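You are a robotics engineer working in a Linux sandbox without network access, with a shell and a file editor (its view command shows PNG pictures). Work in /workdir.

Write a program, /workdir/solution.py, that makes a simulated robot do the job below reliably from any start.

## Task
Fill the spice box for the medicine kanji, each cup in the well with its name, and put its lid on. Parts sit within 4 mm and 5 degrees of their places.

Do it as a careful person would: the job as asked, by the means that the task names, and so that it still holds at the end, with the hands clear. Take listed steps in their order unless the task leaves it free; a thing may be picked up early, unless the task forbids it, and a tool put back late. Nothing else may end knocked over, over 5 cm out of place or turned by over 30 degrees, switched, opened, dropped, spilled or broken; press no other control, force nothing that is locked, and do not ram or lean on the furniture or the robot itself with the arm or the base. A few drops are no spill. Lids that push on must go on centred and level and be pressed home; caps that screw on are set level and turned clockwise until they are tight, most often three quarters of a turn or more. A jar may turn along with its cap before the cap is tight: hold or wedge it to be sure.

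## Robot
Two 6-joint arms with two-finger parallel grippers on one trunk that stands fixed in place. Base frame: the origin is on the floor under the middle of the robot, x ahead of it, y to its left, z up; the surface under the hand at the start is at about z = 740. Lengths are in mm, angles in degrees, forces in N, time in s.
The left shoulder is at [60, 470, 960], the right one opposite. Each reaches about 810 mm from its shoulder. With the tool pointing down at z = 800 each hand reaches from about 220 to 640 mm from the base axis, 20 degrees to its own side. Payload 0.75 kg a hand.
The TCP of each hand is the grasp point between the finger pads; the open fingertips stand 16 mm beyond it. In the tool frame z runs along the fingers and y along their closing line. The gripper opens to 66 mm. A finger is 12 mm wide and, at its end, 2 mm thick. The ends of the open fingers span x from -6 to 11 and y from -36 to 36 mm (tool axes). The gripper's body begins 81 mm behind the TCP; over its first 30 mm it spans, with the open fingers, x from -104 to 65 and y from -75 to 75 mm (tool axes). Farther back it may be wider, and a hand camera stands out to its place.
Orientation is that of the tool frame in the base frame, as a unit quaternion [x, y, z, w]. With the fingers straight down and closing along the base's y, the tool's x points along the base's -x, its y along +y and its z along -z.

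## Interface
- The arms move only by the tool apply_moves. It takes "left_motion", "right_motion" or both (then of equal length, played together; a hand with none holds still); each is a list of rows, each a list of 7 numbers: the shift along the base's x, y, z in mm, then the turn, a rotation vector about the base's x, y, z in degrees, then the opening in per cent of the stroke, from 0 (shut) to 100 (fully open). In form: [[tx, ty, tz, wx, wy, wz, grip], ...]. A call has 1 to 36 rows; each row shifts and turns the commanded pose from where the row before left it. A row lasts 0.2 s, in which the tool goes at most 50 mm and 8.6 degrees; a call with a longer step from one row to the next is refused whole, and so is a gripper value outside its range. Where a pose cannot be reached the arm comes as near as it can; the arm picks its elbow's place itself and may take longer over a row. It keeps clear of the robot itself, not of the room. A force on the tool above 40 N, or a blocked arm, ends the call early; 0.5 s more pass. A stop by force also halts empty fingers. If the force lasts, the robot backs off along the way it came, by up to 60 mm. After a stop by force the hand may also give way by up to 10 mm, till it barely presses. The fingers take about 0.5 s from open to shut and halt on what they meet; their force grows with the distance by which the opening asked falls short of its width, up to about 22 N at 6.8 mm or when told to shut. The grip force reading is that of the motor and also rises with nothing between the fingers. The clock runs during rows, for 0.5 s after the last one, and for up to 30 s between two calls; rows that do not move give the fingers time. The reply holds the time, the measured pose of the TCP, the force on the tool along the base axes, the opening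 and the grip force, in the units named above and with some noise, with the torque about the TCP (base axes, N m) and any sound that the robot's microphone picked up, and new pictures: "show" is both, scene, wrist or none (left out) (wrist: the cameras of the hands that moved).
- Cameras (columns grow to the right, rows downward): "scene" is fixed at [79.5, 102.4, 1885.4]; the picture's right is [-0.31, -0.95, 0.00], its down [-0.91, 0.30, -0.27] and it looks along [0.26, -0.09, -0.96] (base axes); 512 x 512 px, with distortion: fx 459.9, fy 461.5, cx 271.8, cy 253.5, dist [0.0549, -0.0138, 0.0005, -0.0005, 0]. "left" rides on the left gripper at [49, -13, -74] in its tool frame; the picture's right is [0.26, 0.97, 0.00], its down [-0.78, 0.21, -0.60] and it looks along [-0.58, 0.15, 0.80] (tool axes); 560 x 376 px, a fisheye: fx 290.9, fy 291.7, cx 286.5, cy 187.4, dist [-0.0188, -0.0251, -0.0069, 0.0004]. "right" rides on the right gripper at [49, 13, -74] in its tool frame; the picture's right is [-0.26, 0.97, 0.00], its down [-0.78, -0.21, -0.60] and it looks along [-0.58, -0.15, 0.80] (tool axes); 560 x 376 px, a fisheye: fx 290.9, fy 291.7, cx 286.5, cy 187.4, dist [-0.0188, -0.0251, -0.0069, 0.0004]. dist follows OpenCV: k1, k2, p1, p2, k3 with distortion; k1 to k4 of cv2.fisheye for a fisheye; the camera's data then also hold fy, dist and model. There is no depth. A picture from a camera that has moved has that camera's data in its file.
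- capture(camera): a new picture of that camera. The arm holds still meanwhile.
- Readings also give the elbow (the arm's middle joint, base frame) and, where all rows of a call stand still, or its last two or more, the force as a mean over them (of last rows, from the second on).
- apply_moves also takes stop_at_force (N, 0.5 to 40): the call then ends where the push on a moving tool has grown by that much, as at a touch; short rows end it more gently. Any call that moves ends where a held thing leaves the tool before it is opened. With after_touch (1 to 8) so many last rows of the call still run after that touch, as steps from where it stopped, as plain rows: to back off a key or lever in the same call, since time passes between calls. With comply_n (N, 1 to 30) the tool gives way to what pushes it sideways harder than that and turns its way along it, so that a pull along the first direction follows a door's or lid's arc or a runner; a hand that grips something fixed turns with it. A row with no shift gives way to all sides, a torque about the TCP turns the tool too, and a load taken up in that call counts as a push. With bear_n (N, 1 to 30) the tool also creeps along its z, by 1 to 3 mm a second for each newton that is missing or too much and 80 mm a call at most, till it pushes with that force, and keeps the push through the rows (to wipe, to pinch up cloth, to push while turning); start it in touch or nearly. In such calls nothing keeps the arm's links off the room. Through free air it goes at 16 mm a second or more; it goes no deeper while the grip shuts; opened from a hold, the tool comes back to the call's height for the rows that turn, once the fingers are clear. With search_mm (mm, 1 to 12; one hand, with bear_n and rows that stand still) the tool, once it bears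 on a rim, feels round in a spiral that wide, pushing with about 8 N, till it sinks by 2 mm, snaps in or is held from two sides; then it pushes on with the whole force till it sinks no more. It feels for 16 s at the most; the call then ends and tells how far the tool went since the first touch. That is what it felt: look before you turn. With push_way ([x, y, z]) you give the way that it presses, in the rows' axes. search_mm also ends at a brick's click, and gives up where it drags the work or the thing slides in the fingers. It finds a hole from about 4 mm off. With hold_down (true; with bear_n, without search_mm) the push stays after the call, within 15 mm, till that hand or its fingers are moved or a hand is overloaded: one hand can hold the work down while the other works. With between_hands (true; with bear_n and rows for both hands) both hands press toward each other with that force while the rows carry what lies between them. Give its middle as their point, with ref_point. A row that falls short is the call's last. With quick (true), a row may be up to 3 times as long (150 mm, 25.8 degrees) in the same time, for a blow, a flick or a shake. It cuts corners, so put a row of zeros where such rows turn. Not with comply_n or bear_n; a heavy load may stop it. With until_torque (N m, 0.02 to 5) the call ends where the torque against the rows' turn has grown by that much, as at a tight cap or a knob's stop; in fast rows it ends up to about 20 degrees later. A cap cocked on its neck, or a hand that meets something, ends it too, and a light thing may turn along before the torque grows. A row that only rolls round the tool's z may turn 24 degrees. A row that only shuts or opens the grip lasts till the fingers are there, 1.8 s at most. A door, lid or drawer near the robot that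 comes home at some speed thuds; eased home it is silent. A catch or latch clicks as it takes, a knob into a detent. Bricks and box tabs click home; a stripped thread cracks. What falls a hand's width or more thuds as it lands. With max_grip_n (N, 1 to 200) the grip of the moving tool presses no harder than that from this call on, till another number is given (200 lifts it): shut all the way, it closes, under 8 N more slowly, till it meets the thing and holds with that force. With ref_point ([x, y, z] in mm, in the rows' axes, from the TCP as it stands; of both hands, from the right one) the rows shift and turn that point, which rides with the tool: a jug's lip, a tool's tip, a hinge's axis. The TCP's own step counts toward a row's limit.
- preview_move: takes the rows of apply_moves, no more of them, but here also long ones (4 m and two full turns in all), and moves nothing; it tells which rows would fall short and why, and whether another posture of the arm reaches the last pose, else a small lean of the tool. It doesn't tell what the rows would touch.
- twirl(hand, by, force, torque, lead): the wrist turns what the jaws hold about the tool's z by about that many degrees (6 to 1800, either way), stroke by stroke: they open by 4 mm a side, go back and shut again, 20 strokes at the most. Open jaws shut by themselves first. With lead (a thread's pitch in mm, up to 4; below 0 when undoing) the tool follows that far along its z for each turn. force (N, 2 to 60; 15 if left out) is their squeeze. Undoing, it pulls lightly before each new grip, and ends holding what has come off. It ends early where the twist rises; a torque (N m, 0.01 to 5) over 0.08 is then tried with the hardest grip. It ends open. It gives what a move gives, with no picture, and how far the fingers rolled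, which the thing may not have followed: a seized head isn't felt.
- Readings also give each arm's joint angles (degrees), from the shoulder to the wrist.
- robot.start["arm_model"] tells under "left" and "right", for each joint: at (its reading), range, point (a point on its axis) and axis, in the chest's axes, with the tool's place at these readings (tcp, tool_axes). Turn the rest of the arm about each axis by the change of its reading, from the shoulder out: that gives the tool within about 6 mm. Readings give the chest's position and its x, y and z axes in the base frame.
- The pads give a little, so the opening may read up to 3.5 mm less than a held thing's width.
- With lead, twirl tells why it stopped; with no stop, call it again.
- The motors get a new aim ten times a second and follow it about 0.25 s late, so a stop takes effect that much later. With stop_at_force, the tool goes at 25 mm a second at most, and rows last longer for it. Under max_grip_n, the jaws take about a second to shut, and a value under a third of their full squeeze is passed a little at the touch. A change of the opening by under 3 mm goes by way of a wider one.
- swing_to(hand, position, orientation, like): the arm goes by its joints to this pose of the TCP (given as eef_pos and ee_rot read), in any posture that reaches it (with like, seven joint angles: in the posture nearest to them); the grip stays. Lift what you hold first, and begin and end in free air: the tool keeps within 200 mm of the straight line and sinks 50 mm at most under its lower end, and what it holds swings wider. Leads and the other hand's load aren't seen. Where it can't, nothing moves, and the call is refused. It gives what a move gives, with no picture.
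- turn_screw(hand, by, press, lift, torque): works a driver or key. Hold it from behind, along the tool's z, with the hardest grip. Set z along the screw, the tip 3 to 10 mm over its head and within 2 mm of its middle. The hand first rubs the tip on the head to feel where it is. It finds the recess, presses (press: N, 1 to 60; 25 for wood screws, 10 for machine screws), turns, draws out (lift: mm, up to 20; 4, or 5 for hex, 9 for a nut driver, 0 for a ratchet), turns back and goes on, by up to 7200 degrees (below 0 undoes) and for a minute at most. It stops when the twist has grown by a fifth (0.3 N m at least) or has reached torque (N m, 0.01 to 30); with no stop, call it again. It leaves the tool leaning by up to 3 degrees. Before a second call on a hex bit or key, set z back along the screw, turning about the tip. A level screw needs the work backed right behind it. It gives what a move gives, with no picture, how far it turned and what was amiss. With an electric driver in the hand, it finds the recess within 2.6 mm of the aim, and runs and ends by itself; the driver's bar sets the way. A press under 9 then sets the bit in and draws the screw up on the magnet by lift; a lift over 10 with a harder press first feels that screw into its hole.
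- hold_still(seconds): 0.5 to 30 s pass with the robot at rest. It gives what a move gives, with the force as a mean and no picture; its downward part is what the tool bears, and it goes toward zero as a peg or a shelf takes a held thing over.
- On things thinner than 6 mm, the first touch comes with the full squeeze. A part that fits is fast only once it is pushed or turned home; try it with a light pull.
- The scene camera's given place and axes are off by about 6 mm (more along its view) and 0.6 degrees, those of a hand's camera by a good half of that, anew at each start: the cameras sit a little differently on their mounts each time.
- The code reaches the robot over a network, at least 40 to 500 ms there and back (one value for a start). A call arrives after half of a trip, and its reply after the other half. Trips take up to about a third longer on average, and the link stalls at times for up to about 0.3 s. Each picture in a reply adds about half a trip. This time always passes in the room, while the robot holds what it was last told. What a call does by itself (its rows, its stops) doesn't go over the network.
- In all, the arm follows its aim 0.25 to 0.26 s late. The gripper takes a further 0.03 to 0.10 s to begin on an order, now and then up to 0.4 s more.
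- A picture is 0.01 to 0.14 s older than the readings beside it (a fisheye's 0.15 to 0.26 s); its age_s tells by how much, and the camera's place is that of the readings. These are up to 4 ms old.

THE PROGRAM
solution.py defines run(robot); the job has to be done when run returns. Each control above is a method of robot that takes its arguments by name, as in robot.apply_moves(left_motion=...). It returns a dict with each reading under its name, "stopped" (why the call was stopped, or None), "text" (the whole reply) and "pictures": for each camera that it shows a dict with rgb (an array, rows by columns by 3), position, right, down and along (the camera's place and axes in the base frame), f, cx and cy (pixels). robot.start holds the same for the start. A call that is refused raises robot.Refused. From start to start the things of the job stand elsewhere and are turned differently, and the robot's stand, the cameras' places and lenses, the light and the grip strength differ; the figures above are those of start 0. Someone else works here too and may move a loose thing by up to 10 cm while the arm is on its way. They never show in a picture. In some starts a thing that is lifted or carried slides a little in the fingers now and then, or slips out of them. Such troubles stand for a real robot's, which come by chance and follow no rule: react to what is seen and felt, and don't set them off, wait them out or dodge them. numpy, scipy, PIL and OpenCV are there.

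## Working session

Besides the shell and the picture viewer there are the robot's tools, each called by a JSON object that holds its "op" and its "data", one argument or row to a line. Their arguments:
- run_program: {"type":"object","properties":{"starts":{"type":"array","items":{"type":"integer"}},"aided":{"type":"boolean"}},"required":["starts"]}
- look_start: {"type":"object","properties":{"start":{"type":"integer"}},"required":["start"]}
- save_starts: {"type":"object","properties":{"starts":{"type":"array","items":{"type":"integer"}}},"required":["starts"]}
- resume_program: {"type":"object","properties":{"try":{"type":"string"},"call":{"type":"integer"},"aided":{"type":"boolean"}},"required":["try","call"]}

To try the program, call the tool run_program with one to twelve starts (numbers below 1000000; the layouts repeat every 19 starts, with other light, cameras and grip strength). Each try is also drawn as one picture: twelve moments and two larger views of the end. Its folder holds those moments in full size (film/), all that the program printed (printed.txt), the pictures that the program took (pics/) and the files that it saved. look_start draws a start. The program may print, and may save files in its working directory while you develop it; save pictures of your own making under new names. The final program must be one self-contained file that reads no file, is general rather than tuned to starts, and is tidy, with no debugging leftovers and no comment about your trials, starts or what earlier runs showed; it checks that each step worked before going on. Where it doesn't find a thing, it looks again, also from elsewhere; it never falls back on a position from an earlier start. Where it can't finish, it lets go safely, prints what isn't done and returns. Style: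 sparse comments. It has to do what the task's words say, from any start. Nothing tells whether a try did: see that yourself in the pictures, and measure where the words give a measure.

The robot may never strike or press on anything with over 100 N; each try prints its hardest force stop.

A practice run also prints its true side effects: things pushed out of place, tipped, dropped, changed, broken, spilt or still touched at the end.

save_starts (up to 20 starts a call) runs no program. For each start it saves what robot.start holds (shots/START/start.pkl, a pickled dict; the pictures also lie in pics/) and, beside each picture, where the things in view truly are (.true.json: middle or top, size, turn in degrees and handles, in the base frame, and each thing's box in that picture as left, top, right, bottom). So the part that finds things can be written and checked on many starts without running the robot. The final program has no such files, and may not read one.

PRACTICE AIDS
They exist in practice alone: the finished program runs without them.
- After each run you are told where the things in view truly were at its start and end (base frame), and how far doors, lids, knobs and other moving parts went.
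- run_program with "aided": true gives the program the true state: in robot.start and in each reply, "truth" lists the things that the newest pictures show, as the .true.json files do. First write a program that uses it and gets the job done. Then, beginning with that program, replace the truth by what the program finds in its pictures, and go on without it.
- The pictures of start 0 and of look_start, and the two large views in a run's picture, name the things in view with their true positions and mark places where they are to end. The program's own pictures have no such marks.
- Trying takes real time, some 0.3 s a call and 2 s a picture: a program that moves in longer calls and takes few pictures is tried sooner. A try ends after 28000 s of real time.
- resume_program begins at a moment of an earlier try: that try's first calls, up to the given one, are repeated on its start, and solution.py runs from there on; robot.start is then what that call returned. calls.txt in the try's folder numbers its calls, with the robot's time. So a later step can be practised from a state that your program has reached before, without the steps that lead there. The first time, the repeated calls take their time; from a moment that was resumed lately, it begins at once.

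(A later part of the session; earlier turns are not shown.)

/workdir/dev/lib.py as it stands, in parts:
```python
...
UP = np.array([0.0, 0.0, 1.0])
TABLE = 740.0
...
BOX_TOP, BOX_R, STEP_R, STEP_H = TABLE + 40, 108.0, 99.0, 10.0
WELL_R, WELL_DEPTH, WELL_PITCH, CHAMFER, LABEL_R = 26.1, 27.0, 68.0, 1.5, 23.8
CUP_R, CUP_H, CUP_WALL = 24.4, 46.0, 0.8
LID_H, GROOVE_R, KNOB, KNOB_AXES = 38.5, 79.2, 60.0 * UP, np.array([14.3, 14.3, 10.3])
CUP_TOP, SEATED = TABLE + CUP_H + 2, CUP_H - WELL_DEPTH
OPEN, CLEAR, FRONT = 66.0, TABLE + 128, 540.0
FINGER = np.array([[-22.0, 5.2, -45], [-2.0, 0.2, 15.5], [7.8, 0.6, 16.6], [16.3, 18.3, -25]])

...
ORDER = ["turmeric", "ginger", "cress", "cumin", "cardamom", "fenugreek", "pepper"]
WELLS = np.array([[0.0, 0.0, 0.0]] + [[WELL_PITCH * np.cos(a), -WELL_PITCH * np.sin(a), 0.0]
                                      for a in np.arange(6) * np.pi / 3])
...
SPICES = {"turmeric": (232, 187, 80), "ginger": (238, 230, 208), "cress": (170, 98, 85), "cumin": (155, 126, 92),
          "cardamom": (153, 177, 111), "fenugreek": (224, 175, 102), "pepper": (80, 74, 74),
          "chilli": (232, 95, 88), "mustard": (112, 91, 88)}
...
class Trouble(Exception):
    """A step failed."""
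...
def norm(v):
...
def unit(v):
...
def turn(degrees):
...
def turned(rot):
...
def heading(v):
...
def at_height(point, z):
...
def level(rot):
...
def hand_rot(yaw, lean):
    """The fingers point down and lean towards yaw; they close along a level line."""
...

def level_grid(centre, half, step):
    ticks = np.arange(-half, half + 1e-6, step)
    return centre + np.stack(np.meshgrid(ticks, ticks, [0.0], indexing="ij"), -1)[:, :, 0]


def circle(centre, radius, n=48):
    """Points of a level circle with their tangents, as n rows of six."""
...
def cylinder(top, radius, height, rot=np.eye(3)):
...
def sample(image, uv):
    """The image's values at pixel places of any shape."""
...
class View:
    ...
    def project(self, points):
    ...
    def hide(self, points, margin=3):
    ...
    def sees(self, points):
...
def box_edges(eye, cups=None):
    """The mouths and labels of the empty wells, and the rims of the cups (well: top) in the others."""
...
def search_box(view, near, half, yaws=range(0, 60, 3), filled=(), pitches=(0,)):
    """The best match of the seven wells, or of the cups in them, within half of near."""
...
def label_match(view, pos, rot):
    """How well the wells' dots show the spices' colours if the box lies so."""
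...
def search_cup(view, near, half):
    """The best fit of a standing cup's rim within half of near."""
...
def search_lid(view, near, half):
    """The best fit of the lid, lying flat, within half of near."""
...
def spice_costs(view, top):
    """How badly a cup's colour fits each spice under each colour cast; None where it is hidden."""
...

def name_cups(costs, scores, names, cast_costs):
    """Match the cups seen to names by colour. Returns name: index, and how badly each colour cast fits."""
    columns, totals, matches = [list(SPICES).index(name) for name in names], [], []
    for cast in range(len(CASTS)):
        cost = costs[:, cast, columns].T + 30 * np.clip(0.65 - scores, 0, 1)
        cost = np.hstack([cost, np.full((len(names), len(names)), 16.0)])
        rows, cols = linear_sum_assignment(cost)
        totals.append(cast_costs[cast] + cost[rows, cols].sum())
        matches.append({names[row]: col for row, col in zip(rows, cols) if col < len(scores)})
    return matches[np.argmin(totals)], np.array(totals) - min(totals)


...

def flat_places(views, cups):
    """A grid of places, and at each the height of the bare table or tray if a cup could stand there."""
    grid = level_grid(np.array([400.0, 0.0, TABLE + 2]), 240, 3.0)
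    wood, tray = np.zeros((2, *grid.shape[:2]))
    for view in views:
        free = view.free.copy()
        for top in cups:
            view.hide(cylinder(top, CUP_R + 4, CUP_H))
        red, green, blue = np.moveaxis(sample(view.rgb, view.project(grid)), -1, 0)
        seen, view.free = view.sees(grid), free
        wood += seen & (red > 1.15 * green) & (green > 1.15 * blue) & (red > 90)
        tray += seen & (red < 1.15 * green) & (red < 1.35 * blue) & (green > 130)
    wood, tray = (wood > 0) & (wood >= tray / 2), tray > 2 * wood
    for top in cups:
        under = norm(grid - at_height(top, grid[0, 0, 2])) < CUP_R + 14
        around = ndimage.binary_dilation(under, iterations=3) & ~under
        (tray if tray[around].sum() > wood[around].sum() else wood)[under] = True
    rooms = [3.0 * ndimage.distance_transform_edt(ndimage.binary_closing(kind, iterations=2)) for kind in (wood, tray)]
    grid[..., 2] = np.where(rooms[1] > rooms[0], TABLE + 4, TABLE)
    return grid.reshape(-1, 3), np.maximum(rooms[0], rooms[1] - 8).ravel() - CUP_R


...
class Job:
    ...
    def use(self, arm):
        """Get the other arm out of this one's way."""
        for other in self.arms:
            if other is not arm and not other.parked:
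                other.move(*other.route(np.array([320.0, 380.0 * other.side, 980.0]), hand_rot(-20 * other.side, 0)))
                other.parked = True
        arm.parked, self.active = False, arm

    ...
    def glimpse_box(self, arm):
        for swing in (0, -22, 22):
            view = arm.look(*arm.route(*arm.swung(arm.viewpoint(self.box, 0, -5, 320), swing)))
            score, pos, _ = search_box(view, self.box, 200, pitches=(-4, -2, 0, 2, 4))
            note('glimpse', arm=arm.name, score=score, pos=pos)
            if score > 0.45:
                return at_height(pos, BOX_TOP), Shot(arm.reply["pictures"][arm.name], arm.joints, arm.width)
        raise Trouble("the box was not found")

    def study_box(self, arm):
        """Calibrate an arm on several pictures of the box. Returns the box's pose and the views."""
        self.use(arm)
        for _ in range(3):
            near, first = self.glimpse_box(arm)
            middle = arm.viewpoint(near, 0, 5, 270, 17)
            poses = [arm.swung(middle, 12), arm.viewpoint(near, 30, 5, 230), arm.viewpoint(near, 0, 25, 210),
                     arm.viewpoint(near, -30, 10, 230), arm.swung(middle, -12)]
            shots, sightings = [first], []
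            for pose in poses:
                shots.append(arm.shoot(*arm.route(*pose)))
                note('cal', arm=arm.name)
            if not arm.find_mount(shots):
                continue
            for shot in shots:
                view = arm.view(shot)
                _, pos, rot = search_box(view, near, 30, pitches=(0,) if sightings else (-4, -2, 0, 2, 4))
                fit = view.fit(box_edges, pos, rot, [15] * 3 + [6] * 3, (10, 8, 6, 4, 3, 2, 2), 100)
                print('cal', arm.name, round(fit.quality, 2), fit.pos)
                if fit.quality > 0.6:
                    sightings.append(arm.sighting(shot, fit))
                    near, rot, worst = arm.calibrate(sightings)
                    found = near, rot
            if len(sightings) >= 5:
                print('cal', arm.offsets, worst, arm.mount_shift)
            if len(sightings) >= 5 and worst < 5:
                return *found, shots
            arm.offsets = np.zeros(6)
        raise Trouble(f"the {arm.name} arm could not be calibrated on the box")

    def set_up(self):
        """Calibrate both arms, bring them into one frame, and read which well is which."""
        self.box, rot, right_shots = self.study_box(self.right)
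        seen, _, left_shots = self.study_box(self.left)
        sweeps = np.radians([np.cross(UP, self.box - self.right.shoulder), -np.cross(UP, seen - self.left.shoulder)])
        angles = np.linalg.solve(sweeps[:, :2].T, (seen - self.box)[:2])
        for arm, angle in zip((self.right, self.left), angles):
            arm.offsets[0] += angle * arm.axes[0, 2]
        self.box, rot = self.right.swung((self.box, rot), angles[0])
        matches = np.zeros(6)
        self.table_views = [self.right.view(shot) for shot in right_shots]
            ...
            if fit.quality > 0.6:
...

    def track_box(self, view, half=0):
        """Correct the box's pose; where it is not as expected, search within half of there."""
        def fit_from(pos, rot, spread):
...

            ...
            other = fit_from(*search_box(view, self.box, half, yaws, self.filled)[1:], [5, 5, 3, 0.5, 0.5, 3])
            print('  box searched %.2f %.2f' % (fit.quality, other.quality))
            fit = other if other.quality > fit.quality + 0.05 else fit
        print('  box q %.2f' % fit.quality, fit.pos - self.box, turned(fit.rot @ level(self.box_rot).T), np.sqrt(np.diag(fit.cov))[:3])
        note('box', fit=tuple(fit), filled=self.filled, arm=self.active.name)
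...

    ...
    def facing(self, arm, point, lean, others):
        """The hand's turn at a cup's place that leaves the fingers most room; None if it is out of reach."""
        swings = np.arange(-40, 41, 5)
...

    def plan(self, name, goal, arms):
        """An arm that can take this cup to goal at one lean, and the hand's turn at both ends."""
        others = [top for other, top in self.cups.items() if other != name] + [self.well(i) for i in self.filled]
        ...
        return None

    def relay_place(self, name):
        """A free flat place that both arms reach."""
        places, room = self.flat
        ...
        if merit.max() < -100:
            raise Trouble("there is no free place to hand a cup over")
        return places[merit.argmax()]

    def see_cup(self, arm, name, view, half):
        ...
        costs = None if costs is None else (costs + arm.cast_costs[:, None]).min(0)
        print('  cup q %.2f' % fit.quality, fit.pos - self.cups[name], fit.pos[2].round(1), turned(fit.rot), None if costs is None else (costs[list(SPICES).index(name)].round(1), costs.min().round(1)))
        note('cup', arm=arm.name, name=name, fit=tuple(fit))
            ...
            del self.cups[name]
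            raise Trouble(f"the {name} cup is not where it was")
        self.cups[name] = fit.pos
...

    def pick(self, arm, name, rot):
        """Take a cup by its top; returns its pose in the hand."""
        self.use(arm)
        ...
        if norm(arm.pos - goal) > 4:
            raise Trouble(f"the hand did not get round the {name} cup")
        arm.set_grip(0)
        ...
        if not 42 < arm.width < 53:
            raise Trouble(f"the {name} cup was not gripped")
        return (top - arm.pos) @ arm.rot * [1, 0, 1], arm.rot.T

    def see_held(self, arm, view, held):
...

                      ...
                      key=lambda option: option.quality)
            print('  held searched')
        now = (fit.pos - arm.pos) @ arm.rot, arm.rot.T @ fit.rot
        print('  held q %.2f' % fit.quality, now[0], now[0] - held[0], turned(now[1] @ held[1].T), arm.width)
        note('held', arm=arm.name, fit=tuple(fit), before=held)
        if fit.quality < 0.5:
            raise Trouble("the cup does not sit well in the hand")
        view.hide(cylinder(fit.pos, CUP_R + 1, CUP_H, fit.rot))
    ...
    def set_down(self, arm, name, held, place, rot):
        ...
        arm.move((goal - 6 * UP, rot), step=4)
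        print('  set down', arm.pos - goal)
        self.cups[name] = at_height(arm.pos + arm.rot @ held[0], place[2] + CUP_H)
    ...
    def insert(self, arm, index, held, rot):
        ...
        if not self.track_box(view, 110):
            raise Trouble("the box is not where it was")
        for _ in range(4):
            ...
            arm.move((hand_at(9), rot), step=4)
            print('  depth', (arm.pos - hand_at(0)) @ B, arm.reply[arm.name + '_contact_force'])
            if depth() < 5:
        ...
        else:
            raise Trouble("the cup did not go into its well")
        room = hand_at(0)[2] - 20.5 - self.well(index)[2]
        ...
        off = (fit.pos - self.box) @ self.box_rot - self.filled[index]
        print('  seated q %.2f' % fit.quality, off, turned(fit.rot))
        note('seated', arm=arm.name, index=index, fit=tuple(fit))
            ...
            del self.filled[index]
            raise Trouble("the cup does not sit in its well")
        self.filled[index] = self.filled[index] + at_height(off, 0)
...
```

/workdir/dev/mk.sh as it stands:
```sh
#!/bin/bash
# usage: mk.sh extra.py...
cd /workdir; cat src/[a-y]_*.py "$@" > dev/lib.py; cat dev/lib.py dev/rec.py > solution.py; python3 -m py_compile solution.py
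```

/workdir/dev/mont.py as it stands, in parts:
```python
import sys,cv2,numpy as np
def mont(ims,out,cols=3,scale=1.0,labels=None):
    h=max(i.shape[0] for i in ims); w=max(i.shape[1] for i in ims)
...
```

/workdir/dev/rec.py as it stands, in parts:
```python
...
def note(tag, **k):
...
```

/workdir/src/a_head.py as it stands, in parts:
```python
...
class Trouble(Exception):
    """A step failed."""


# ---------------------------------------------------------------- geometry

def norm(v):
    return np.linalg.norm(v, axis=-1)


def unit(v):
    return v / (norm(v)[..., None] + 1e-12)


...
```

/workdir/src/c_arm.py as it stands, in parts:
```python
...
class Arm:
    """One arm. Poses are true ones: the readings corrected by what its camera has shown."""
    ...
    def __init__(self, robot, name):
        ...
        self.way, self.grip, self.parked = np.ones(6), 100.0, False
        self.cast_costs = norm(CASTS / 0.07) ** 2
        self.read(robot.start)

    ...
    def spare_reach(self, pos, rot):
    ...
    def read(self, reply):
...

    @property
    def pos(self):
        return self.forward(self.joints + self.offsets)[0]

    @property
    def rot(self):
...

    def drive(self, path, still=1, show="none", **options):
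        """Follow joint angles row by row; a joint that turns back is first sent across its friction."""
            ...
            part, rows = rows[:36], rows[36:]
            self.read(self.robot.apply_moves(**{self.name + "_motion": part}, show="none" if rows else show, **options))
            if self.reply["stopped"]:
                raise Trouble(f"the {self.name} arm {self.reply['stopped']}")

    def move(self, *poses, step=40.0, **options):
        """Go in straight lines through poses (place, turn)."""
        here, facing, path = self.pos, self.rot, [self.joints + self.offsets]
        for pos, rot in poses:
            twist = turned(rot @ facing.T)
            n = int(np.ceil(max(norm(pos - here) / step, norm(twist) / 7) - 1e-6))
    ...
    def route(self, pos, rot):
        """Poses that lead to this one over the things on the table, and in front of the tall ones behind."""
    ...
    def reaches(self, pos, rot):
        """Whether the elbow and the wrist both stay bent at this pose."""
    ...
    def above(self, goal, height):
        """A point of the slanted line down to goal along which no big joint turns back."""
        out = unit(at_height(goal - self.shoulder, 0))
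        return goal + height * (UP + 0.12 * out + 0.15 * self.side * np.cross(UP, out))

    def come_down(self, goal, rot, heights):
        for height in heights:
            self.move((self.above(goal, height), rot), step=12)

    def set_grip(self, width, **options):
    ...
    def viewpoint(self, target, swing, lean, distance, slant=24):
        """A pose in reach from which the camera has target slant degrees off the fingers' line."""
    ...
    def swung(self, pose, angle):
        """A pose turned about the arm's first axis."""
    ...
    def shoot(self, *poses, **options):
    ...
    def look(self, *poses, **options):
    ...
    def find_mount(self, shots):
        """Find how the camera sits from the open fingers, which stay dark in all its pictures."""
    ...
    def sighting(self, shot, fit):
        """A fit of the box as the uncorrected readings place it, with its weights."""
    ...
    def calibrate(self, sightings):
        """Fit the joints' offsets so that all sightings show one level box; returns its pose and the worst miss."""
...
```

```bash
cd /workdir; cp -r src dev/src_v1; python3 - <<'E'
import re
def sub(f,a,b):
    s=open(f).read(); assert s.count(a)==1,(f,a,s.count(a)); open(f,'w').write(s.replace(a,b))
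sub('src/a_head.py','''def level_grid(centre, half, step):
    ticks = np.arange(-half, half + 1e-6, step)
    return centre + np.stack(np.meshgrid(ticks, ticks, [0.0], indexing="ij"), -1)[:, :, 0]
''','''def level_grid(centre, half, step):
    ticks = [np.arange(-size, size + 1e-6, step) for size in np.broadcast_to(half, 2)]
    return centre + np.stack(np.meshgrid(*ticks, [0.0], indexing="ij"), -1)[:, :, 0]
''')
sub('src/a_head.py','''CASTS =''','''# Close up: log of red and of blue over green, log of green, log of the grain.
CLOSE_UP = np.array([[0.26, -0.88, 5.21, 0.5], [0.03, -0.11, 5.45, 0.1], [0.58, -0.15, 4.5, 1.0], [0.21, -0.33, 4.9, 1.25],
                     [-0.12, -0.51, 5.1, 2.25], [0.34, -0.66, 4.85, 1.4], [0.1, -0.02, 4.2, 2.3],
                     [1.0, -0.1, 4.4, 0.6], [0.22, -0.03, 4.4, 1.6]])
CASTS =''')
sub('src/a_head.py','''OPEN, CLEAR, FRONT = 66.0, TABLE + 128, 540.0
''','''OPEN, CLEAR, FRONT = 66.0, TABLE + 126, 540.0
PINCH, PINCH_DEPTH, KNOB_PINCH = np.array([2.5, 0.0, 9.0]), 16.0, np.array([2.5, 0.0, 2.0])
''')
sub('src/c_arm.py','''        self.cast_costs = norm(CASTS / 0.07) ** 2
''','')
sub('src/c_arm.py','''            self.read(self.robot.apply_moves(**{self.name + "_motion": part}, show="none" if rows else show, **options))
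            if self.reply["stopped"]:
                raise Trouble(f"the {self.name} arm {self.reply['stopped']}")
''','''            try:
                self.read(self.robot.apply_moves(**{self.name + "_motion": part}, show="none" if rows else show, **options))
            except self.robot.Refused as refusal:
                raise Trouble(f"a move was refused: {refusal}") from None
            if self.reply["stopped"]:
                raise Trouble(f"the {self.name} arm {self.reply['stopped']}")
            if self.grip == 0 and not self.holding:
                raise Trouble(f"the {self.name} hand is empty")
''')
sub('src/c_arm.py','''    def drive(self''','''    @property
    def holding(self):
        return self.grip == 0 and self.width > 15

    def drive(self''')
sub('src/c_arm.py','''        out = unit(at_height(goal - self.shoulder, 0))
        return goal + height * (UP + 0.12 * out + 0.15 * self.side * np.cross(UP, out))

    def come_down(self, goal, rot, heights):
        for height in heights:
            self.move((self.above(goal, height), rot), step=12)
''','''        out = at_height(goal - self.shoulder, 0)
        slant = np.clip(0.5 - norm(out) / 1750, 0.13, 0.3)
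        return goal + height * (UP + slant * unit(out) + 0.15 * self.side * np.cross(UP, unit(out)))

    def hover(self, goal, rot, height):
        """Look from a point of that line, reached from above."""
        self.move((self.above(goal, height + 20), rot), step=25, still=0)
        return self.look((self.above(goal, height), rot), step=12)

    def come_down(self, goal, rot):
        for share in (0.5, 0.6, 1.0):
            self.move((self.pos + share * (goal - self.pos), rot), step=12)
''')
s=open('src/b_view.py').read()
s+='''

def close_costs(view, top, rot=np.eye(3)):
    """How badly the colour and grain of a cup's filling, seen from near by, fit each spice."""
    patch = level_grid(-8 * UP, 16, 0.5)
    pixels, inside = sample(view.rgb, view.project(patch @ rot.T + top)), norm(patch[..., :2]) < 12
    red, green, blue = np.log(np.median(pixels[inside], 0) + 1)
    light = np.log(pixels[..., 1] + 10)
    grain = np.median(abs(cv2.GaussianBlur(light, (0, 0), 1) - cv2.GaussianBlur(light, (0, 0), 4))[inside])
    seen = [red - green, blue - green, green, np.log(100 * grain + 0.4)]
    note('close', seen=seen)  #D
    return (((seen - CLOSE_UP) / [0.07, 0.08, 0.25, 0.3]) ** 2).sum(1)
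'''
open('src/b_view.py','w').write(s)
s=open('src/d_world.py').read()
i=s.index('def name_cups'); j=s.index('def flat_places')
s=s[:i]+'''class Cup:
    """A standing cup, with how badly it fits each spice: from afar under each colour cast, and close up."""

    def __init__(self, top, costs):
        self.top, self.costs, self.close = top, costs, np.zeros(len(SPICES))


def name_cups(cups, names):
    """The best match of names to cups, all under one colour cast."""
    columns, options = [list(SPICES).index(name) for name in names], []
    costs = np.reshape([cup.costs + cup.close for cup in cups], (-1, len(CASTS), len(SPICES)))
    for index, cast in enumerate(CASTS):
        cost = np.hstack([costs[:, index, columns].T, np.full((len(names), len(names)), 20.0)])
        rows, cols = linear_sum_assignment(cost)
        match = {names[row]: cups[col] for row, col in zip(rows, cols) if col < len(cups)}
        options.append((norm(cast / 0.07) ** 2 + cost[rows, cols].sum(), match))
    return min(options, key=lambda option: option[0])[1]


def spot_cups(views, box):
    """Whatever looks like a cup standing beside the box in several views."""
    grid = level_grid(np.array([450.0, 130.0, CUP_TOP]), (280, 560), 1.5)
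    maps, weights = [], []
    for view in views:
        seen = cv2.blur(view.sees(grid).astype(np.float32), (35, 35))
        maps.append(view.rings(grid, CUP_R))
        weights.append((seen > 0.7) * seen * ((view.pos[2] - CUP_TOP) / norm(grid - view.pos)) ** 3)
    score = sum(cv2.dilate(rings, np.ones((7, 7))) * weight for rings, weight in zip(maps, weights))
    score = cv2.blur(score / (sum(weights) + 0.03), (5, 5))
    score *= (norm(grid - at_height(box, CUP_TOP)) > BOX_R + 15) & (grid[..., 0] < 695)
    cups = []
    while score.max() > 0.42 and len(cups) < 16:
        row, col = np.unravel_index(score.argmax(), score.shape)
        patch, seen = np.s_[max(row - 5, 0):row + 6, max(col - 5, 0):col + 6], []
        for view, rings, weight in zip(views, maps, weights):
            top = grid[patch].reshape(-1, 3)[rings[patch].argmax()]
            trust, costs = weight[row, col] * max(rings[patch].max(), 0) ** 2, spice_costs(view, top)
            if trust > 0 and costs is not None:
                seen.append((top, costs, trust))
        if seen:
            tops, costs, trusts = zip(*seen)
            doubt = 40 * max(0.65 - score[row, col], 0)
            cups.append(Cup(np.average(tops, 0, trusts), np.average(costs, 0, trusts) + doubt))
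            cups[-1].score = round(float(score[row, col]), 2)  #D
        score[norm(grid - grid[row, col]) < 1.7 * CUP_R] = 0
    return cups


'''+s[j:]
open('src/d_world.py','w').write(s)
E
cat > src/e_job.py <<'E'


# ---------------------------------------------------------------- the job

class Job:
    def __init__(self, robot):
        self.left, self.right = self.arms = Arm(robot, "left"), Arm(robot, "right")
        self.box, self.box_rot = np.array([420.0, -80.0, BOX_TOP]), np.eye(3)
        self.box_seen, self.table_views, self.flat, self.front = False, [], None, 0.0
        self.cups, self.filled, self.covered = {}, {}, False
        self.active, self.put_back = self.right, None

    def use(self, arm):
        """Get the other arm out of this one's way."""
        for other in self.arms:
            if other is not arm and not other.parked:
                self.active = other
                other.move(*other.route(np.array([320.0, 380.0 * other.side, 980.0]), hand_rot(-20 * other.side, 0)))
                other.parked = True
        if arm:
            arm.parked, self.active = False, arm

    def persist(self, step, done, tries, failure):
        """Repeat a step, clearing up after each mishap, till it is done."""
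        for _ in range(tries):
            try:
                step()
            except Trouble as trouble:
                print(trouble)
                note('trouble', text=str(trouble))  #D
                self.recover()
            if done():
                return
        raise Trouble(failure)

    def recover(self):
        """Put back what the hand still holds, open it and lift it clear."""
        arm = self.active
        steps = [self.put_back] * 2 if self.put_back else []
        for step in steps + [lambda: arm.set_grip(OPEN), lambda: arm.move((at_height(arm.pos, max(arm.pos[2], CLEAR)), arm.rot))]:
            try:
                if arm.holding or step is not self.put_back:
                    step()
            except Trouble as trouble:
                print(trouble)
        self.put_back = None

    # The box, and the arms' calibration on it

    def well(self, index):
        return self.box + self.box_rot @ WELLS[index]

    def glimpse_box(self, arm):
        for swing in (0, -22, 22):
            shot = arm.shoot(*arm.route(*arm.swung(arm.viewpoint(self.box, 0, -5, 320), swing)))
            score, pos, _ = search_box(arm.view(shot), self.box, 200, pitches=(-4, -2, 0, 2, 4))
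            note('glimpse', arm=arm.name, score=score, pos=pos)  #D
            if score > 0.45:
                return at_height(pos, BOX_TOP), shot
        raise Trouble("the box was not found")

    def study_box(self, arm):
        """Calibrate an arm on several pictures of the box. Returns the box's pose and the pictures."""
        self.use(arm)
        arm.offsets = np.zeros(6)
        near, first = self.glimpse_box(arm)
        middle, shots, sightings = arm.viewpoint(near, 0, 5, 270, 17), [first], []
        for pose in (arm.swung(middle, 12), arm.viewpoint(near, 30, 5, 230), arm.viewpoint(near, 0, 25, 210),
                     arm.viewpoint(near, -30, 10, 230), arm.swung(middle, -12)):
            shots.append(arm.shoot(*arm.route(*pose)))
            note('cal', arm=arm.name)  #D
        if not arm.find_mount(shots):
            raise Trouble(f"the {arm.name} fingers were not made out")
        for shot in shots:
            view = arm.view(shot)
            _, pos, rot = search_box(view, near, 30, pitches=(0,) if sightings else (-4, -2, 0, 2, 4))
            fit = view.fit(box_edges, pos, rot, [15] * 3 + [6] * 3, (10, 8, 6, 4, 3, 2, 2), 100)
            print('cal', arm.name, round(fit.quality, 2), fit.pos)  #D
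            if fit.quality > 0.6:
                sightings.append(arm.sighting(shot, fit))
                near, facing, worst = arm.calibrate(sightings)
        if len(sightings) < 5 or worst > 5:
            raise Trouble(f"the {arm.name} camera's pictures of the box do not agree")
        print('cal', arm.offsets, worst, arm.mount_shift)  #D
        return near, facing, shots

    def set_up(self):
        """Calibrate both arms, bring them into one frame, and read which well is which."""
        self.box, rot, right_shots = self.study_box(self.right)
        seen, _, left_shots = self.study_box(self.left)
        sweeps = np.radians([np.cross(UP, self.box - self.right.shoulder), -np.cross(UP, seen - self.left.shoulder)])
        angles = np.linalg.solve(sweeps[:, :2].T, (seen - self.box)[:2])
        if norm(angles) > 4:
            self.use(self.right)
            if norm(self.glimpse_box(self.right)[0] - self.box) > 15:
                raise Trouble("the box was moved meanwhile")
        for arm, angle in zip((self.right, self.left), angles):
            arm.offsets[0] += angle * arm.axes[0, 2]
        self.box, rot = self.right.swung((self.box, rot), angles[0])
        matches = np.zeros(6)
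        self.table_views = [self.right.view(shot) for shot in right_shots]
        for view in self.table_views + [self.left.view(shot) for shot in left_shots]:
            fit = view.fit(box_edges, self.box, rot, [5] * 3 + [2] * 3, least=100)
            if fit.quality > 0.6:
                matches += [label_match(view, fit.pos, fit.rot @ turn(UP * 60 * k)) for k in range(6)]
        if np.diff(np.sort(matches))[-1] < 5:
            raise Trouble("the wells' labels were not made out")
        self.box_rot, self.box_seen = rot @ turn(UP * 60 * matches.argmax()), True
        print('box', self.box, heading(self.box_rot[:, 0]), angles, matches)  #D
        for arm in self.arms: note('calibrated', arm=arm.name, offsets=arm.offsets, mount_shift=arm.mount_shift, mount_rot=arm.mount_rot, box=self.box, yaw=heading(self.box_rot[:, 0]))  #D

    def track_box(self, view, half=0):
        """Correct the box's pose; where it is not as expected, search within half of there."""
        def fit_from(pos, rot, spread):
            return view.fit(lambda eye: box_edges(eye, self.filled), pos, rot, spread, (10, 7, 5, 3, 2, 2), 60)

        fit = fit_from(at_height(self.box, BOX_TOP), level(self.box_rot), [3, 3, 2.5, 0.5, 0.5, 0.7])
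        if half and fit.quality < 0.6:
            yaws = heading(self.box_rot[:, 0]) + np.arange(-27, 28, 3)
            other = fit_from(*search_box(view, self.box, half, yaws, self.filled)[1:], [5, 5, 3, 0.5, 0.5, 3])
            print('  box searched %.2f %.2f' % (fit.quality, other.quality))  #D
            fit = other if other.quality > fit.quality + 0.05 else fit
        print('  box q %.2f' % fit.quality, fit.pos - self.box, turned(fit.rot @ level(self.box_rot).T), np.sqrt(np.diag(fit.cov))[:3])  #D
        note('box', fit=tuple(fit), filled=self.filled, arm=self.active.name)  #D
        self.box_seen = fit.quality > 0.5
        if self.box_seen:
            self.box, self.box_rot = fit.pos, fit.rot
        return self.box_seen

    def find_box(self):
        arm = self.right
        self.use(arm)
        for swing, distance in ((0, 230), (0, 320), (-20, 320), (20, 320)):
            view = arm.look(*arm.route(*arm.swung(arm.viewpoint(self.box, 0, 5, distance), swing)))
            if self.track_box(view, distance / 2):
                return
        raise Trouble("the box was not found")

    # Finding the cups

    def rename(self, cups):
        self.cups = name_cups(cups, [name for name in SPICES if name not in ORDER[:len(self.filled)]])

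    def tops(self, but=None):
        return [cup.top for cup in self.cups.values() if cup is not but]

    def overlook(self, arm):
        self.use(arm)
        views = []
        for bearing, radius in ((-42, 470), (-15, 470), (5, 290), (-25, 270), (-55, 290)):
            pos = at_height(arm.shoulder + turn(UP * bearing * arm.side) @ [radius, 0, 0], TABLE + 250)
            views.append(arm.look(*arm.route(pos, hand_rot(bearing * arm.side, -12))))
            note('survey', arm=arm.name)  #D
        return views

    def survey(self, views):
        cups = spot_cups(views, self.box)
        for cup in cups:
            for known in self.cups.values():
                if norm(known.top - cup.top) < 15 and known.close.any():
                    cup.costs, cup.close = known.costs, known.close
        self.rename(cups)
        print('cups', {name: (cup.top[:2].round().tolist(), cup.score) for name, cup in self.cups.items()}, len(cups))  #D
        self.flat = flat_places(views + self.table_views, self.tops())
        self.front = min([self.box[0] - BOX_R + CUP_R] + [top[0] for top in self.tops()])

    def locate(self, name):
        views = self.overlook(self.left)
        self.survey(views)
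        if name not in self.cups:
            views += self.overlook(self.right)
            self.survey(views)
        if name not in self.cups:
            raise Trouble(f"the {name} cup was not found")

    def see_cup(self, name, view, half):
        cup = self.cups[name]
        fit = search_cup(view, cup.top, half)
        print('  cup q %.2f' % fit.quality, fit.pos - cup.top, fit.pos[2].round(1), turned(fit.rot))  #D
        note('cup', arm=self.active.name, name=name, fit=tuple(fit))  #D
        if fit.quality < 0.5 or abs(fit.pos[2] - cup.top[2]) > 12:
            del self.cups[name]
            raise Trouble(f"the {name} cup is not where it was")
        cup.top = fit.pos

    def identify(self, name, view):
        cup = self.cups[name]
        costs = close_costs(view, cup.top)
        print('  close', costs[list(SPICES).index(name)].round(1), np.sort(costs)[:2])  #D
        cup.close = np.minimum(costs - costs.min(), 40)
        self.rename(list(self.cups.values()))
        if self.cups.get(name) is not cup:
            raise Trouble(f"this is not the {name} cup")

    # Moving the cups

    def facing(self, arm, point, lean, others):
        """The hand's turn at a cup's place that leaves the fingers most room; None if it is out of reach."""
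        swings = np.arange(-40, 41, 5)
        rots = [hand_rot(arm.bearing(point) + swing, lean) for swing in swings]
        fingers = point + np.array([[42 * rot[:, 1], -42 * rot[:, 1]] for rot in rots])
        gaps = norm((fingers[:, :, None] - np.reshape(others, (-1, 3)))[..., :2]) - CUP_R
        costs = np.clip(16 - gaps, 0, None).sum((1, 2)) + (swings / 15) ** 2
        return next((rots[i] for i in costs.argsort() if arm.reaches(point, rots[i])), None)

    def plan(self, cup, goal):
        """An arm that can take this cup to goal at one lean, and the hand's turn at both ends."""
        others = self.tops(cup) + [self.well(index) for index in self.filled]
        for lean in (12, 15, 8, 18, 4, 21, 0, 24, 27):
            for arm in self.arms:
                rots = [self.facing(arm, at_height(point, CUP_TOP), lean, others) for point in (cup.top, goal)]
                if all(rot is not None for rot in rots):
                    print('  plan', arm.name, lean)  #D
                    return arm, *rots
        return None

    def free_places(self, but=None):
        """Flat places for a cup, with the room to spare at each."""
        places, room = self.flat
        margin = np.minimum(room - 4, norm((places - self.box)[:, :2]) - BOX_R - CUP_R - 15)
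        for top in self.tops(but):
            margin = np.minimum(margin, norm((places - top)[:, :2]) - 2 * CUP_R - 17)
        good = (margin > 0) & (places[:, 0] > max(270, self.front - 25))
        return places[good], margin[good]

    def relay_place(self, cup):
        """A free flat place that both arms reach."""
        places, margin = self.free_places(cup)
        far = np.max([norm((places - arm.shoulder)[:, :2]) for arm in self.arms], 0)
        if not (far < 665).any():
            self.cups = {}
            raise Trouble("there is no free place to hand a cup over")
        return places[(np.minimum(margin, 15) - 0.1 * np.maximum(far - 590, 0) - 100 * (far > 665)).argmax()]

    def pick(self, arm, name, rot):
        """Take a cup by its top; returns its pose in the hand."""
        self.use(arm)
        cup = self.cups[name]
        view = arm.look(*arm.route(cup.top - rot @ (arm.camera + 150 * turn([0, -24, 0])[:, 2]), rot))
        self.see_cup(name, view, 30)
        self.identify(name, view)
        sink = PINCH_DEPTH * UP + rot @ PINCH
        self.see_cup(name, arm.hover(cup.top - sink, rot, 37), 8)
        arm.come_down(cup.top - sink, rot)
        print('  grasp', (arm.pos - cup.top + sink) @ turn(UP * arm.bearing(arm.pos)))  #D
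        if norm(arm.pos - cup.top + sink) > 4.5:
            raise Trouble(f"the hand did not get round the {name} cup")
        del self.cups[name]
        arm.set_grip(0)
        note('grasped', arm=arm.name, name=name, top=cup.top)  #D
        print('  width', arm.width)  #D
        if not 42 < arm.width < 53:
            raise Trouble(f"the {name} cup was not gripped")
        held, home = ((cup.top - arm.pos) @ arm.rot * [1, 0, 1], arm.rot.T), cup.top - CUP_H * UP
        self.put_back = lambda: self.set_down(arm, name, cup, held, home, rot)
        return held

    def see_held(self, arm, view, held):
        """The held cup's pose in the hand, or None."""
        def fit_from(slide, tip):
            rot = turn(tip * arm.rot[:, 1]) @ arm.rot @ held[1]
            pos = arm.pos + arm.rot @ held[0] - slide * UP + PINCH_DEPTH * (rot - arm.rot @ held[1])[:, 2]
            return view.fit(cup_edges, pos, rot, [2, 2, 3, 2, 2, 0.1], (10, 7, 5, 3, 2, 2), 100)

        fit = fit_from(0, 0)
        if fit.quality < 0.66:
            fit = max([fit_from(slide, tip) for slide in (0, 5, 10, 15) for tip in (-20, -10, 0, 10, 20)],
                      key=lambda option: option.quality)
            print('  held searched')  #D
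        now = (fit.pos - arm.pos) @ arm.rot, arm.rot.T @ fit.rot
        print('  held q %.2f' % fit.quality, now[0], now[0] - held[0], turned(now[1] @ held[1].T), arm.width)  #D
        note('held', arm=arm.name, fit=tuple(fit), before=held)  #D
        view.hide(cylinder(fit.pos, CUP_R + 1, CUP_H, fit.rot))
        return now if fit.quality > 0.5 else None

    def let_go(self, arm):
        arm.set_grip(2 * CUP_R + 8)
        arm.move((arm.pos + 35 * UP, arm.rot), step=10, still=0)
        arm.grip, self.put_back = 100.0, None

    def set_down(self, arm, name, cup, held, place, rot):
        held = self.see_held(arm, arm.look(*arm.route(at_height(hand_for(place, rot, held), CLEAR), rot)), held) or held
        rot = upright(rot, held)
        goal = hand_for(place, rot, held)
        arm.move((arm.above(goal, 25), rot), step=15)
        arm.move((arm.above(goal, 8), rot), step=12)
        arm.move((goal - 6 * UP, rot), step=4)
        print('  set down', arm.pos - goal)  #D
        cup.top = at_height(arm.pos + arm.rot @ held[0], place[2] + CUP_H)
        self.cups[name] = cup
        self.let_go(arm)

    def insert(self, arm, index, held, rot):
        def hand_at(depth):
            return hand_for(self.well(index) - depth * UP, rot, held)

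        def depth():
            return (hand_at(0) - arm.pos)[2]

        aside = at_height(hand_at(0), CLEAR) - unit(at_height(rot[:, 2] - rot[:, 0], 0)) * (110 * norm(rot[:2, 2]) + 5)
        view = arm.look(*arm.route(*arm.swung((aside, rot), 7.5 * arm.side)))
        held = self.see_held(arm, view, held)
        if not held:
            raise Trouble("the cup does not sit well in the hand")
        if not self.track_box(view, 110) or arm.spare_reach(at_height(hand_at(0), CLEAR), rot) < 3:
            raise Trouble("the box is not where it was")
        for _ in range(4):
            rot = upright(rot, held)
            view = arm.hover(hand_at(-2), rot, 25)
            held = self.see_held(arm, view, held) or held
            if not self.track_box(view) and not self.track_box(view, 110):
                raise Trouble("the box is not where it was")
            if norm((hand_at(0) - arm.pos)[:2]) > 20:
                arm.move((at_height(arm.pos, CLEAR), rot))
                continue
            note('hover', arm=arm.name, index=index, box=self.box, rot=self.box_rot)  #D
            arm.come_down(hand_at(-2), rot)
            B = turn(UP * arm.bearing(arm.pos))  #D
            print('  entry', (arm.pos - hand_at(-2)) @ B, turned(arm.rot @ rot.T))  #D
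            note('entry', arm=arm.name, index=index)  #D
            arm.move((hand_at(9), rot), step=4)
            print('  depth', (arm.pos - hand_at(0)) @ B, arm.reply[arm.name + '_contact_force'])  #D
            if depth() < 5:
                ring = circle(hand_at(depth()), 2.0, 8)[:, :3]
                arm.move(*[(pos, rot) for pos in ring], (hand_at(depth()), rot))
                print('  wiggled', (arm.pos - hand_at(0)) @ B, arm.reply[arm.name + '_contact_force'])  #D
            if depth() >= 5:
                break
            arm.move((arm.pos + 45 * UP, rot), step=10)
        else:
            raise Trouble("the cup did not go into its well")
        room = hand_at(0)[2] - 20.5 - self.well(index)[2]
        arm.move((hand_at(min(room, WELL_DEPTH + 2)), rot), step=4)
        print('  bottom', room.round(1), (arm.pos - hand_at(0)) @ B, arm.reply[arm.name + '_contact_force'])  #D
        self.let_go(arm)
        if not self.check_seat(arm, index):
            raise Trouble("the cup does not sit in its well")

    def check_seat(self, arm, index):
        for swing in (0, 30):
            view = arm.look(*arm.route(*arm.viewpoint(self.well(index), swing, 5, 190)))
            self.filled[index] = WELLS[index] + SEATED * UP
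            self.track_box(view, 110)
            fit = view.fit(rim_edges, self.well(index) + SEATED * UP, np.eye(3), [2, 2, 2, 1, 1, 0.1], (5, 3, 2, 2))
            off = (fit.pos - self.box) @ self.box_rot - self.filled[index]
            print('  seated q %.2f' % fit.quality, off, turned(fit.rot))  #D
            note('seated', arm=arm.name, index=index, fit=tuple(fit))  #D
            if fit.quality > 0.55 and norm(off[:2]) < 3.5 and off[2] < 5:
                self.filled[index] += at_height(off, 0)
                return True
        del self.filled[index]
        return False

    def bring_cup(self, index):
        """One leg of a cup's way: into its well or, where no arm reaches both, to a place between the arms."""
        name = ORDER[index]
        print(name)  #D
        if not self.box_seen:
            self.find_box()
        if name not in self.cups:
            self.locate(name)
        cup = self.cups[name]
        plan = self.plan(cup, self.well(index))
        if plan:
            arm, start, end = plan
            return self.insert(arm, index, self.pick(arm, name, start), end)
        place = self.relay_place(cup)
        print('  relay', place)  #D
        plan = self.plan(cup, place)
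        if not plan:
            del self.cups[name]
            raise Trouble(f"the {name} cup is out of reach")
        arm, start, end = plan
        self.set_down(arm, name, cup, self.pick(arm, name, start), place, end)
E
cat > src/g_lid.py <<'E'

    # The lid

    def find_lid(self):
        arm = self.right
        for bearing, radius in ((12, 310), (-15, 310), (35, 330)):
            pos = at_height(arm.shoulder + turn(UP * bearing) @ [radius, 0, 0], TABLE + 280)
            view = arm.look(*arm.route(pos, hand_rot(bearing, -10)))
            view.hide(cylinder(self.box, BOX_R, 40))
            fit = search_lid(view, at_height(arm.shoulder + turn(UP * bearing) @ [400, 0, 0], TABLE), 230)
            print('  lid found q %.2f' % fit.quality, fit.pos)
            note('lid', arm='right', fit=tuple(fit))
            if fit.quality > 0.55:
                return fit.pos
        raise Trouble("the lid was not found")

    def see_lid(self, view, near, half):
        fit = search_lid(view, near, half)
        print('  lid q %.2f' % fit.quality, fit.pos - near, fit.pos[2].round(1), turned(fit.rot))
        note('lid', arm='right', fit=tuple(fit))
        if fit.quality < 0.5:
            raise Trouble("the lid is not where it was")
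        return fit

    def take_lid(self):
        arm = self.right
        lid = at_height(self.find_lid(), TABLE)
        rot = hand_rot(arm.bearing(lid), 5)
        lid = at_height(self.see_lid(arm.look(*arm.route(*arm.viewpoint(lid + KNOB, 0, 5, 200))), lid, 110).pos, TABLE)
        goal = lid + KNOB - rot @ KNOB_PINCH
        lid = self.see_lid(arm.hover(goal, rot, 55), lid, 20).pos
        goal = at_height(lid, np.clip(lid[2], TABLE - 2, TABLE + 3)) + KNOB - rot @ KNOB_PINCH
        arm.come_down(goal, rot)
        print('  grasp', arm.pos - goal)
        arm.set_grip(0)
        print('  width', arm.width, arm.pos - goal)
        if not 22 < arm.width < 32:
            raise Trouble("the lid's knob was not gripped")
        return ((at_height(lid, TABLE) - arm.pos) @ arm.rot * [1, 0, 1], arm.rot.T), rot

    def cover(self):
        arm = self.right
        self.find_box()
        held, rot = self.take_lid()
        lift = (at_height(arm.pos, arm.pos[2] + 92), rot)
        rot = hand_rot(arm.bearing(self.box), 5)
        goal = self.box - rot @ held[0]
        arm.look(lift, (arm.above(goal, 52), rot), (arm.above(goal, 40), rot), step=25)
        note('lidheld', arm='right', held=held)
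        arm.come_down(goal + 3 * UP, rot)
        print('  entry', arm.pos - goal)
        arm.move((goal - 16 * UP, rot), step=4)
        print('  down', arm.pos - goal, arm.reply['right_contact_force'])
        arm.drive([], still=6, bear_n=10, push_way=[0, 0, -1])
        print('  pressed', arm.pos - goal, arm.reply['right_contact_force'])
        arm.set_grip(OPEN)
        arm.move((arm.pos + 50 * UP, rot))
        self.see_lid(arm.look(arm.viewpoint(self.box + 40 * UP, 0, 5, 230)), self.box - STEP_H * UP, 20)
        self.covered = True
E
cat > src/h_run.py <<'E'


def run(robot):
    np.set_printoptions(precision=1, suppress=True, linewidth=200)  #D
    job = Job(robot)
    try:
        job.persist(job.set_up, lambda: job.box_seen, 4, "the box was not made out")
        for index, name in enumerate(ORDER):
            job.persist(lambda: job.bring_cup(index), lambda: index in job.filled, 12, f"the {name} cup is not in its well")
        job.persist(job.cover, lambda: job.covered, 6, "the lid does not sit on the box")
        print("The box is filled and its lid is on.")
    except Trouble as trouble:
        left = [f"the {name} cup" for name in ORDER[len(job.filled):]] + ["the lid"]
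        print(f"Stopped: {trouble}. Not in place: {', '.join(left)}.")
    try:
        job.use(None)
    except Trouble as trouble:
        print(trouble)
E
cat >> src/a_head.py <<'E'


def hand_for(place, rot, held):
    """Where the hand is when the cup that it holds has its foot at place."""
    return place - rot @ (held[0] - held[1] @ UP * CUP_H)


def upright(rot, held):
    """The hand's turn near rot that keeps what it holds level."""
    tilt = np.degrees(np.cross(rot @ held[1] @ UP, UP))
    return turn(tilt) @ rot if norm(tilt) > 2.5 else rot
E
cat > dev/x5.py <<'E'


class _Dropper:
    def __init__(s, robot): s._r = robot; s.start = robot.start; s.Refused = robot.Refused; s.at = None
    def __getattr__(s, n): return getattr(s._r, n)
    def apply_moves(s, **k):
        if s.at is not None:
            key = [x for x in k if x.endswith('_motion')][0]
            k[key] = [r[:6] + [100.0 if i >= s.at else r[6]] for i, r in enumerate(k[key])]; s.at = None
        return s._r.apply_moves(**k)

def truth_now(robot):
    return {t['name']: t for t in robot.capture(camera='scene')['truth']}

def drop(robot, arm, poses, back):
    """Open the fingers `back` rows before the end of the move."""
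    n = 0; here, facing = arm.pos, arm.rot
    for pos, rot in poses:
        n += int(np.ceil(max(norm(pos - here) / 40, norm(turned(rot @ facing.T)) / 7) - 1e-6)); here, facing = pos, rot
    robot.at = max(n - back, 1); arm.grip = 0.01
    arm.move(*poses); arm.grip = 100.0

def run(robot):
    np.set_printoptions(precision=1, suppress=True, linewidth=200)
    robot = _Dropper(robot); job = Job(robot); rng = np.random.default_rng(int(abs(robot.start['left_eef_pos'][0]) * 10))
    job.persist(job.set_up, lambda: job.box_seen, 4, "x")
    job.locate('turmeric')
    for name in ('chilli', 'mustard'):
        arm, cup = job.left, job.cups[name]; rot = hand_rot(arm.bearing(cup.top), 12)
        view = arm.look(*arm.route(cup.top - rot @ (arm.camera + 150 * turn([0, -24, 0])[:, 2]), rot))
        job.see_cup(name, view, 30); print(name); job.identify(name, view)
    for index in range(2):
        job.persist(lambda: job.bring_cup(index), lambda: index in job.filled, 6, 'x')
    arm = job.left
    for k, name in enumerate(ORDER[2:] + ['chilli']):
        try:
            if name not in job.cups: continue
            cup = job.cups[name]; job.use(arm)
            rot = job.facing(arm, cup.top, 15, job.tops(cup))
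            if rot is None: continue
            job.pick(arm, name, rot); job.put_back = None
            if k in (2, 5): target = job.box + [rng.uniform(-60, 0), rng.uniform(20, 100), 0]
            elif k in (0, 3): target = job.tops()[rng.integers(len(job.cups))] + np.r_[rng.uniform(-35, 35, 2), 0]
            else: target = np.array([rng.uniform(350, 520), rng.uniform(100, 330), 0])
            way = unit(at_height(target - arm.pos, 0)); lean = 15 if k not in (1, 4) else 50
            end = at_height(target + 60 * way, CLEAR)
            for _ in range(30):
                r2 = hand_rot(arm.bearing(end) + (0 if lean == 15 else rng.choice([-70, 70])), lean)
                if arm.spare_reach(end, r2) > 5: break
                end = end - 10 * unit(at_height(end - arm.shoulder, 0))
            if lean == 50:
                arm.move((at_height(arm.pos, CLEAR + 20), rot), (at_height(end - 60 * way, CLEAR + 20), r2))
                drop(robot, arm, [(at_height(end, CLEAR + 10), r2)], 2)
            else:
                drop(robot, arm, [(at_height(arm.pos, CLEAR), rot), (end, r2)], 3)
            views = job.overlook(arm)
            T = truth_now(robot); t = T.get(name + ' cup')
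            print('DROP', name, k, t and (t['centre'], t['tilt'], t['yaw']))
            if t and t['centre'][2] > 700:
                c = np.array(t['centre']) + rng.normal(0, 3, 3)
                who = job.left if norm((c - job.left.shoulder)[:2]) < 600 else job.right
                job.use(who)
                for swing, lean in ((-45, 15), (0, -10), (45, 15)):
                    who.look(*who.route(*who.viewpoint(c, swing, lean, 190))); note('near', arm=who.name)
            note('dropped', name=name, truth=T, cups={n: c.top for n, c in job.cups.items()}, filled=job.filled, box=job.box, rot=job.box_rot)
        except Trouble as e:
            print(e); job.recover()
E
sed -i 's/^def mont/def mont/' dev/mont.py; cat >> dev/ld.py <<'E'
import lib
lib.note=lambda *a,**k:None
E
bash dev/mk.sh dev/x5.py && echo ok
```

```text
ok
```

```bash
cd /workdir; cat > dev/ed.py <<'E'
def sub(f,a,b):
    f='/workdir/src/'+f; s=open(f).read(); assert s.count(a)==1,(f,a,s.count(a)); open(f,'w').write(s.replace(a,b))
def between(f,a,b,new):
    f='/workdir/src/'+f; s=open(f).read(); i=s.index(a); j=s.index(b,i) if b else len(s); open(f,'w').write(s[:i]+new+s[j:])
E
python3 - <<'E'
import sys; sys.path.insert(0,'dev')
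from ed import *
between('e_job.py','    def persist(','    # The box, and','''    def persist(self, step, done, tries, failure):
        """Repeat a step, clearing up after each mishap, till it is done."""
        for _ in range(tries):
            if not attempt(step):
                self.recover()
            if done():
                return
        raise Trouble(failure)

    def recover(self):
        """Put back what the hand still holds, open it and lift it clear."""
        arm = self.active
        for _ in range(2):
            if arm.holding and self.put_back:
                attempt(self.put_back)
        self.put_back = None
        attempt(arm.set_grip, OPEN)
        attempt(arm.move, (at_height(arm.pos, max(arm.pos[2], CLEAR)), arm.rot))

''')
sub('a_head.py','''    """A step failed."""
''','''    """A step failed."""


def attempt(step, *args):
    try:
        step(*args)
    except Trouble as trouble:
        print(trouble)
        note('trouble', text=str(trouble))  #D
        return False
    return True
''')
sub('h_run.py','''    try:
        job.use(None)
    except Trouble as trouble:
        print(trouble)
''','''    attempt(job.use, None)
''')
E
bash dev/mk.sh dev/x5.py && echo ok
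```

```text
ok
```

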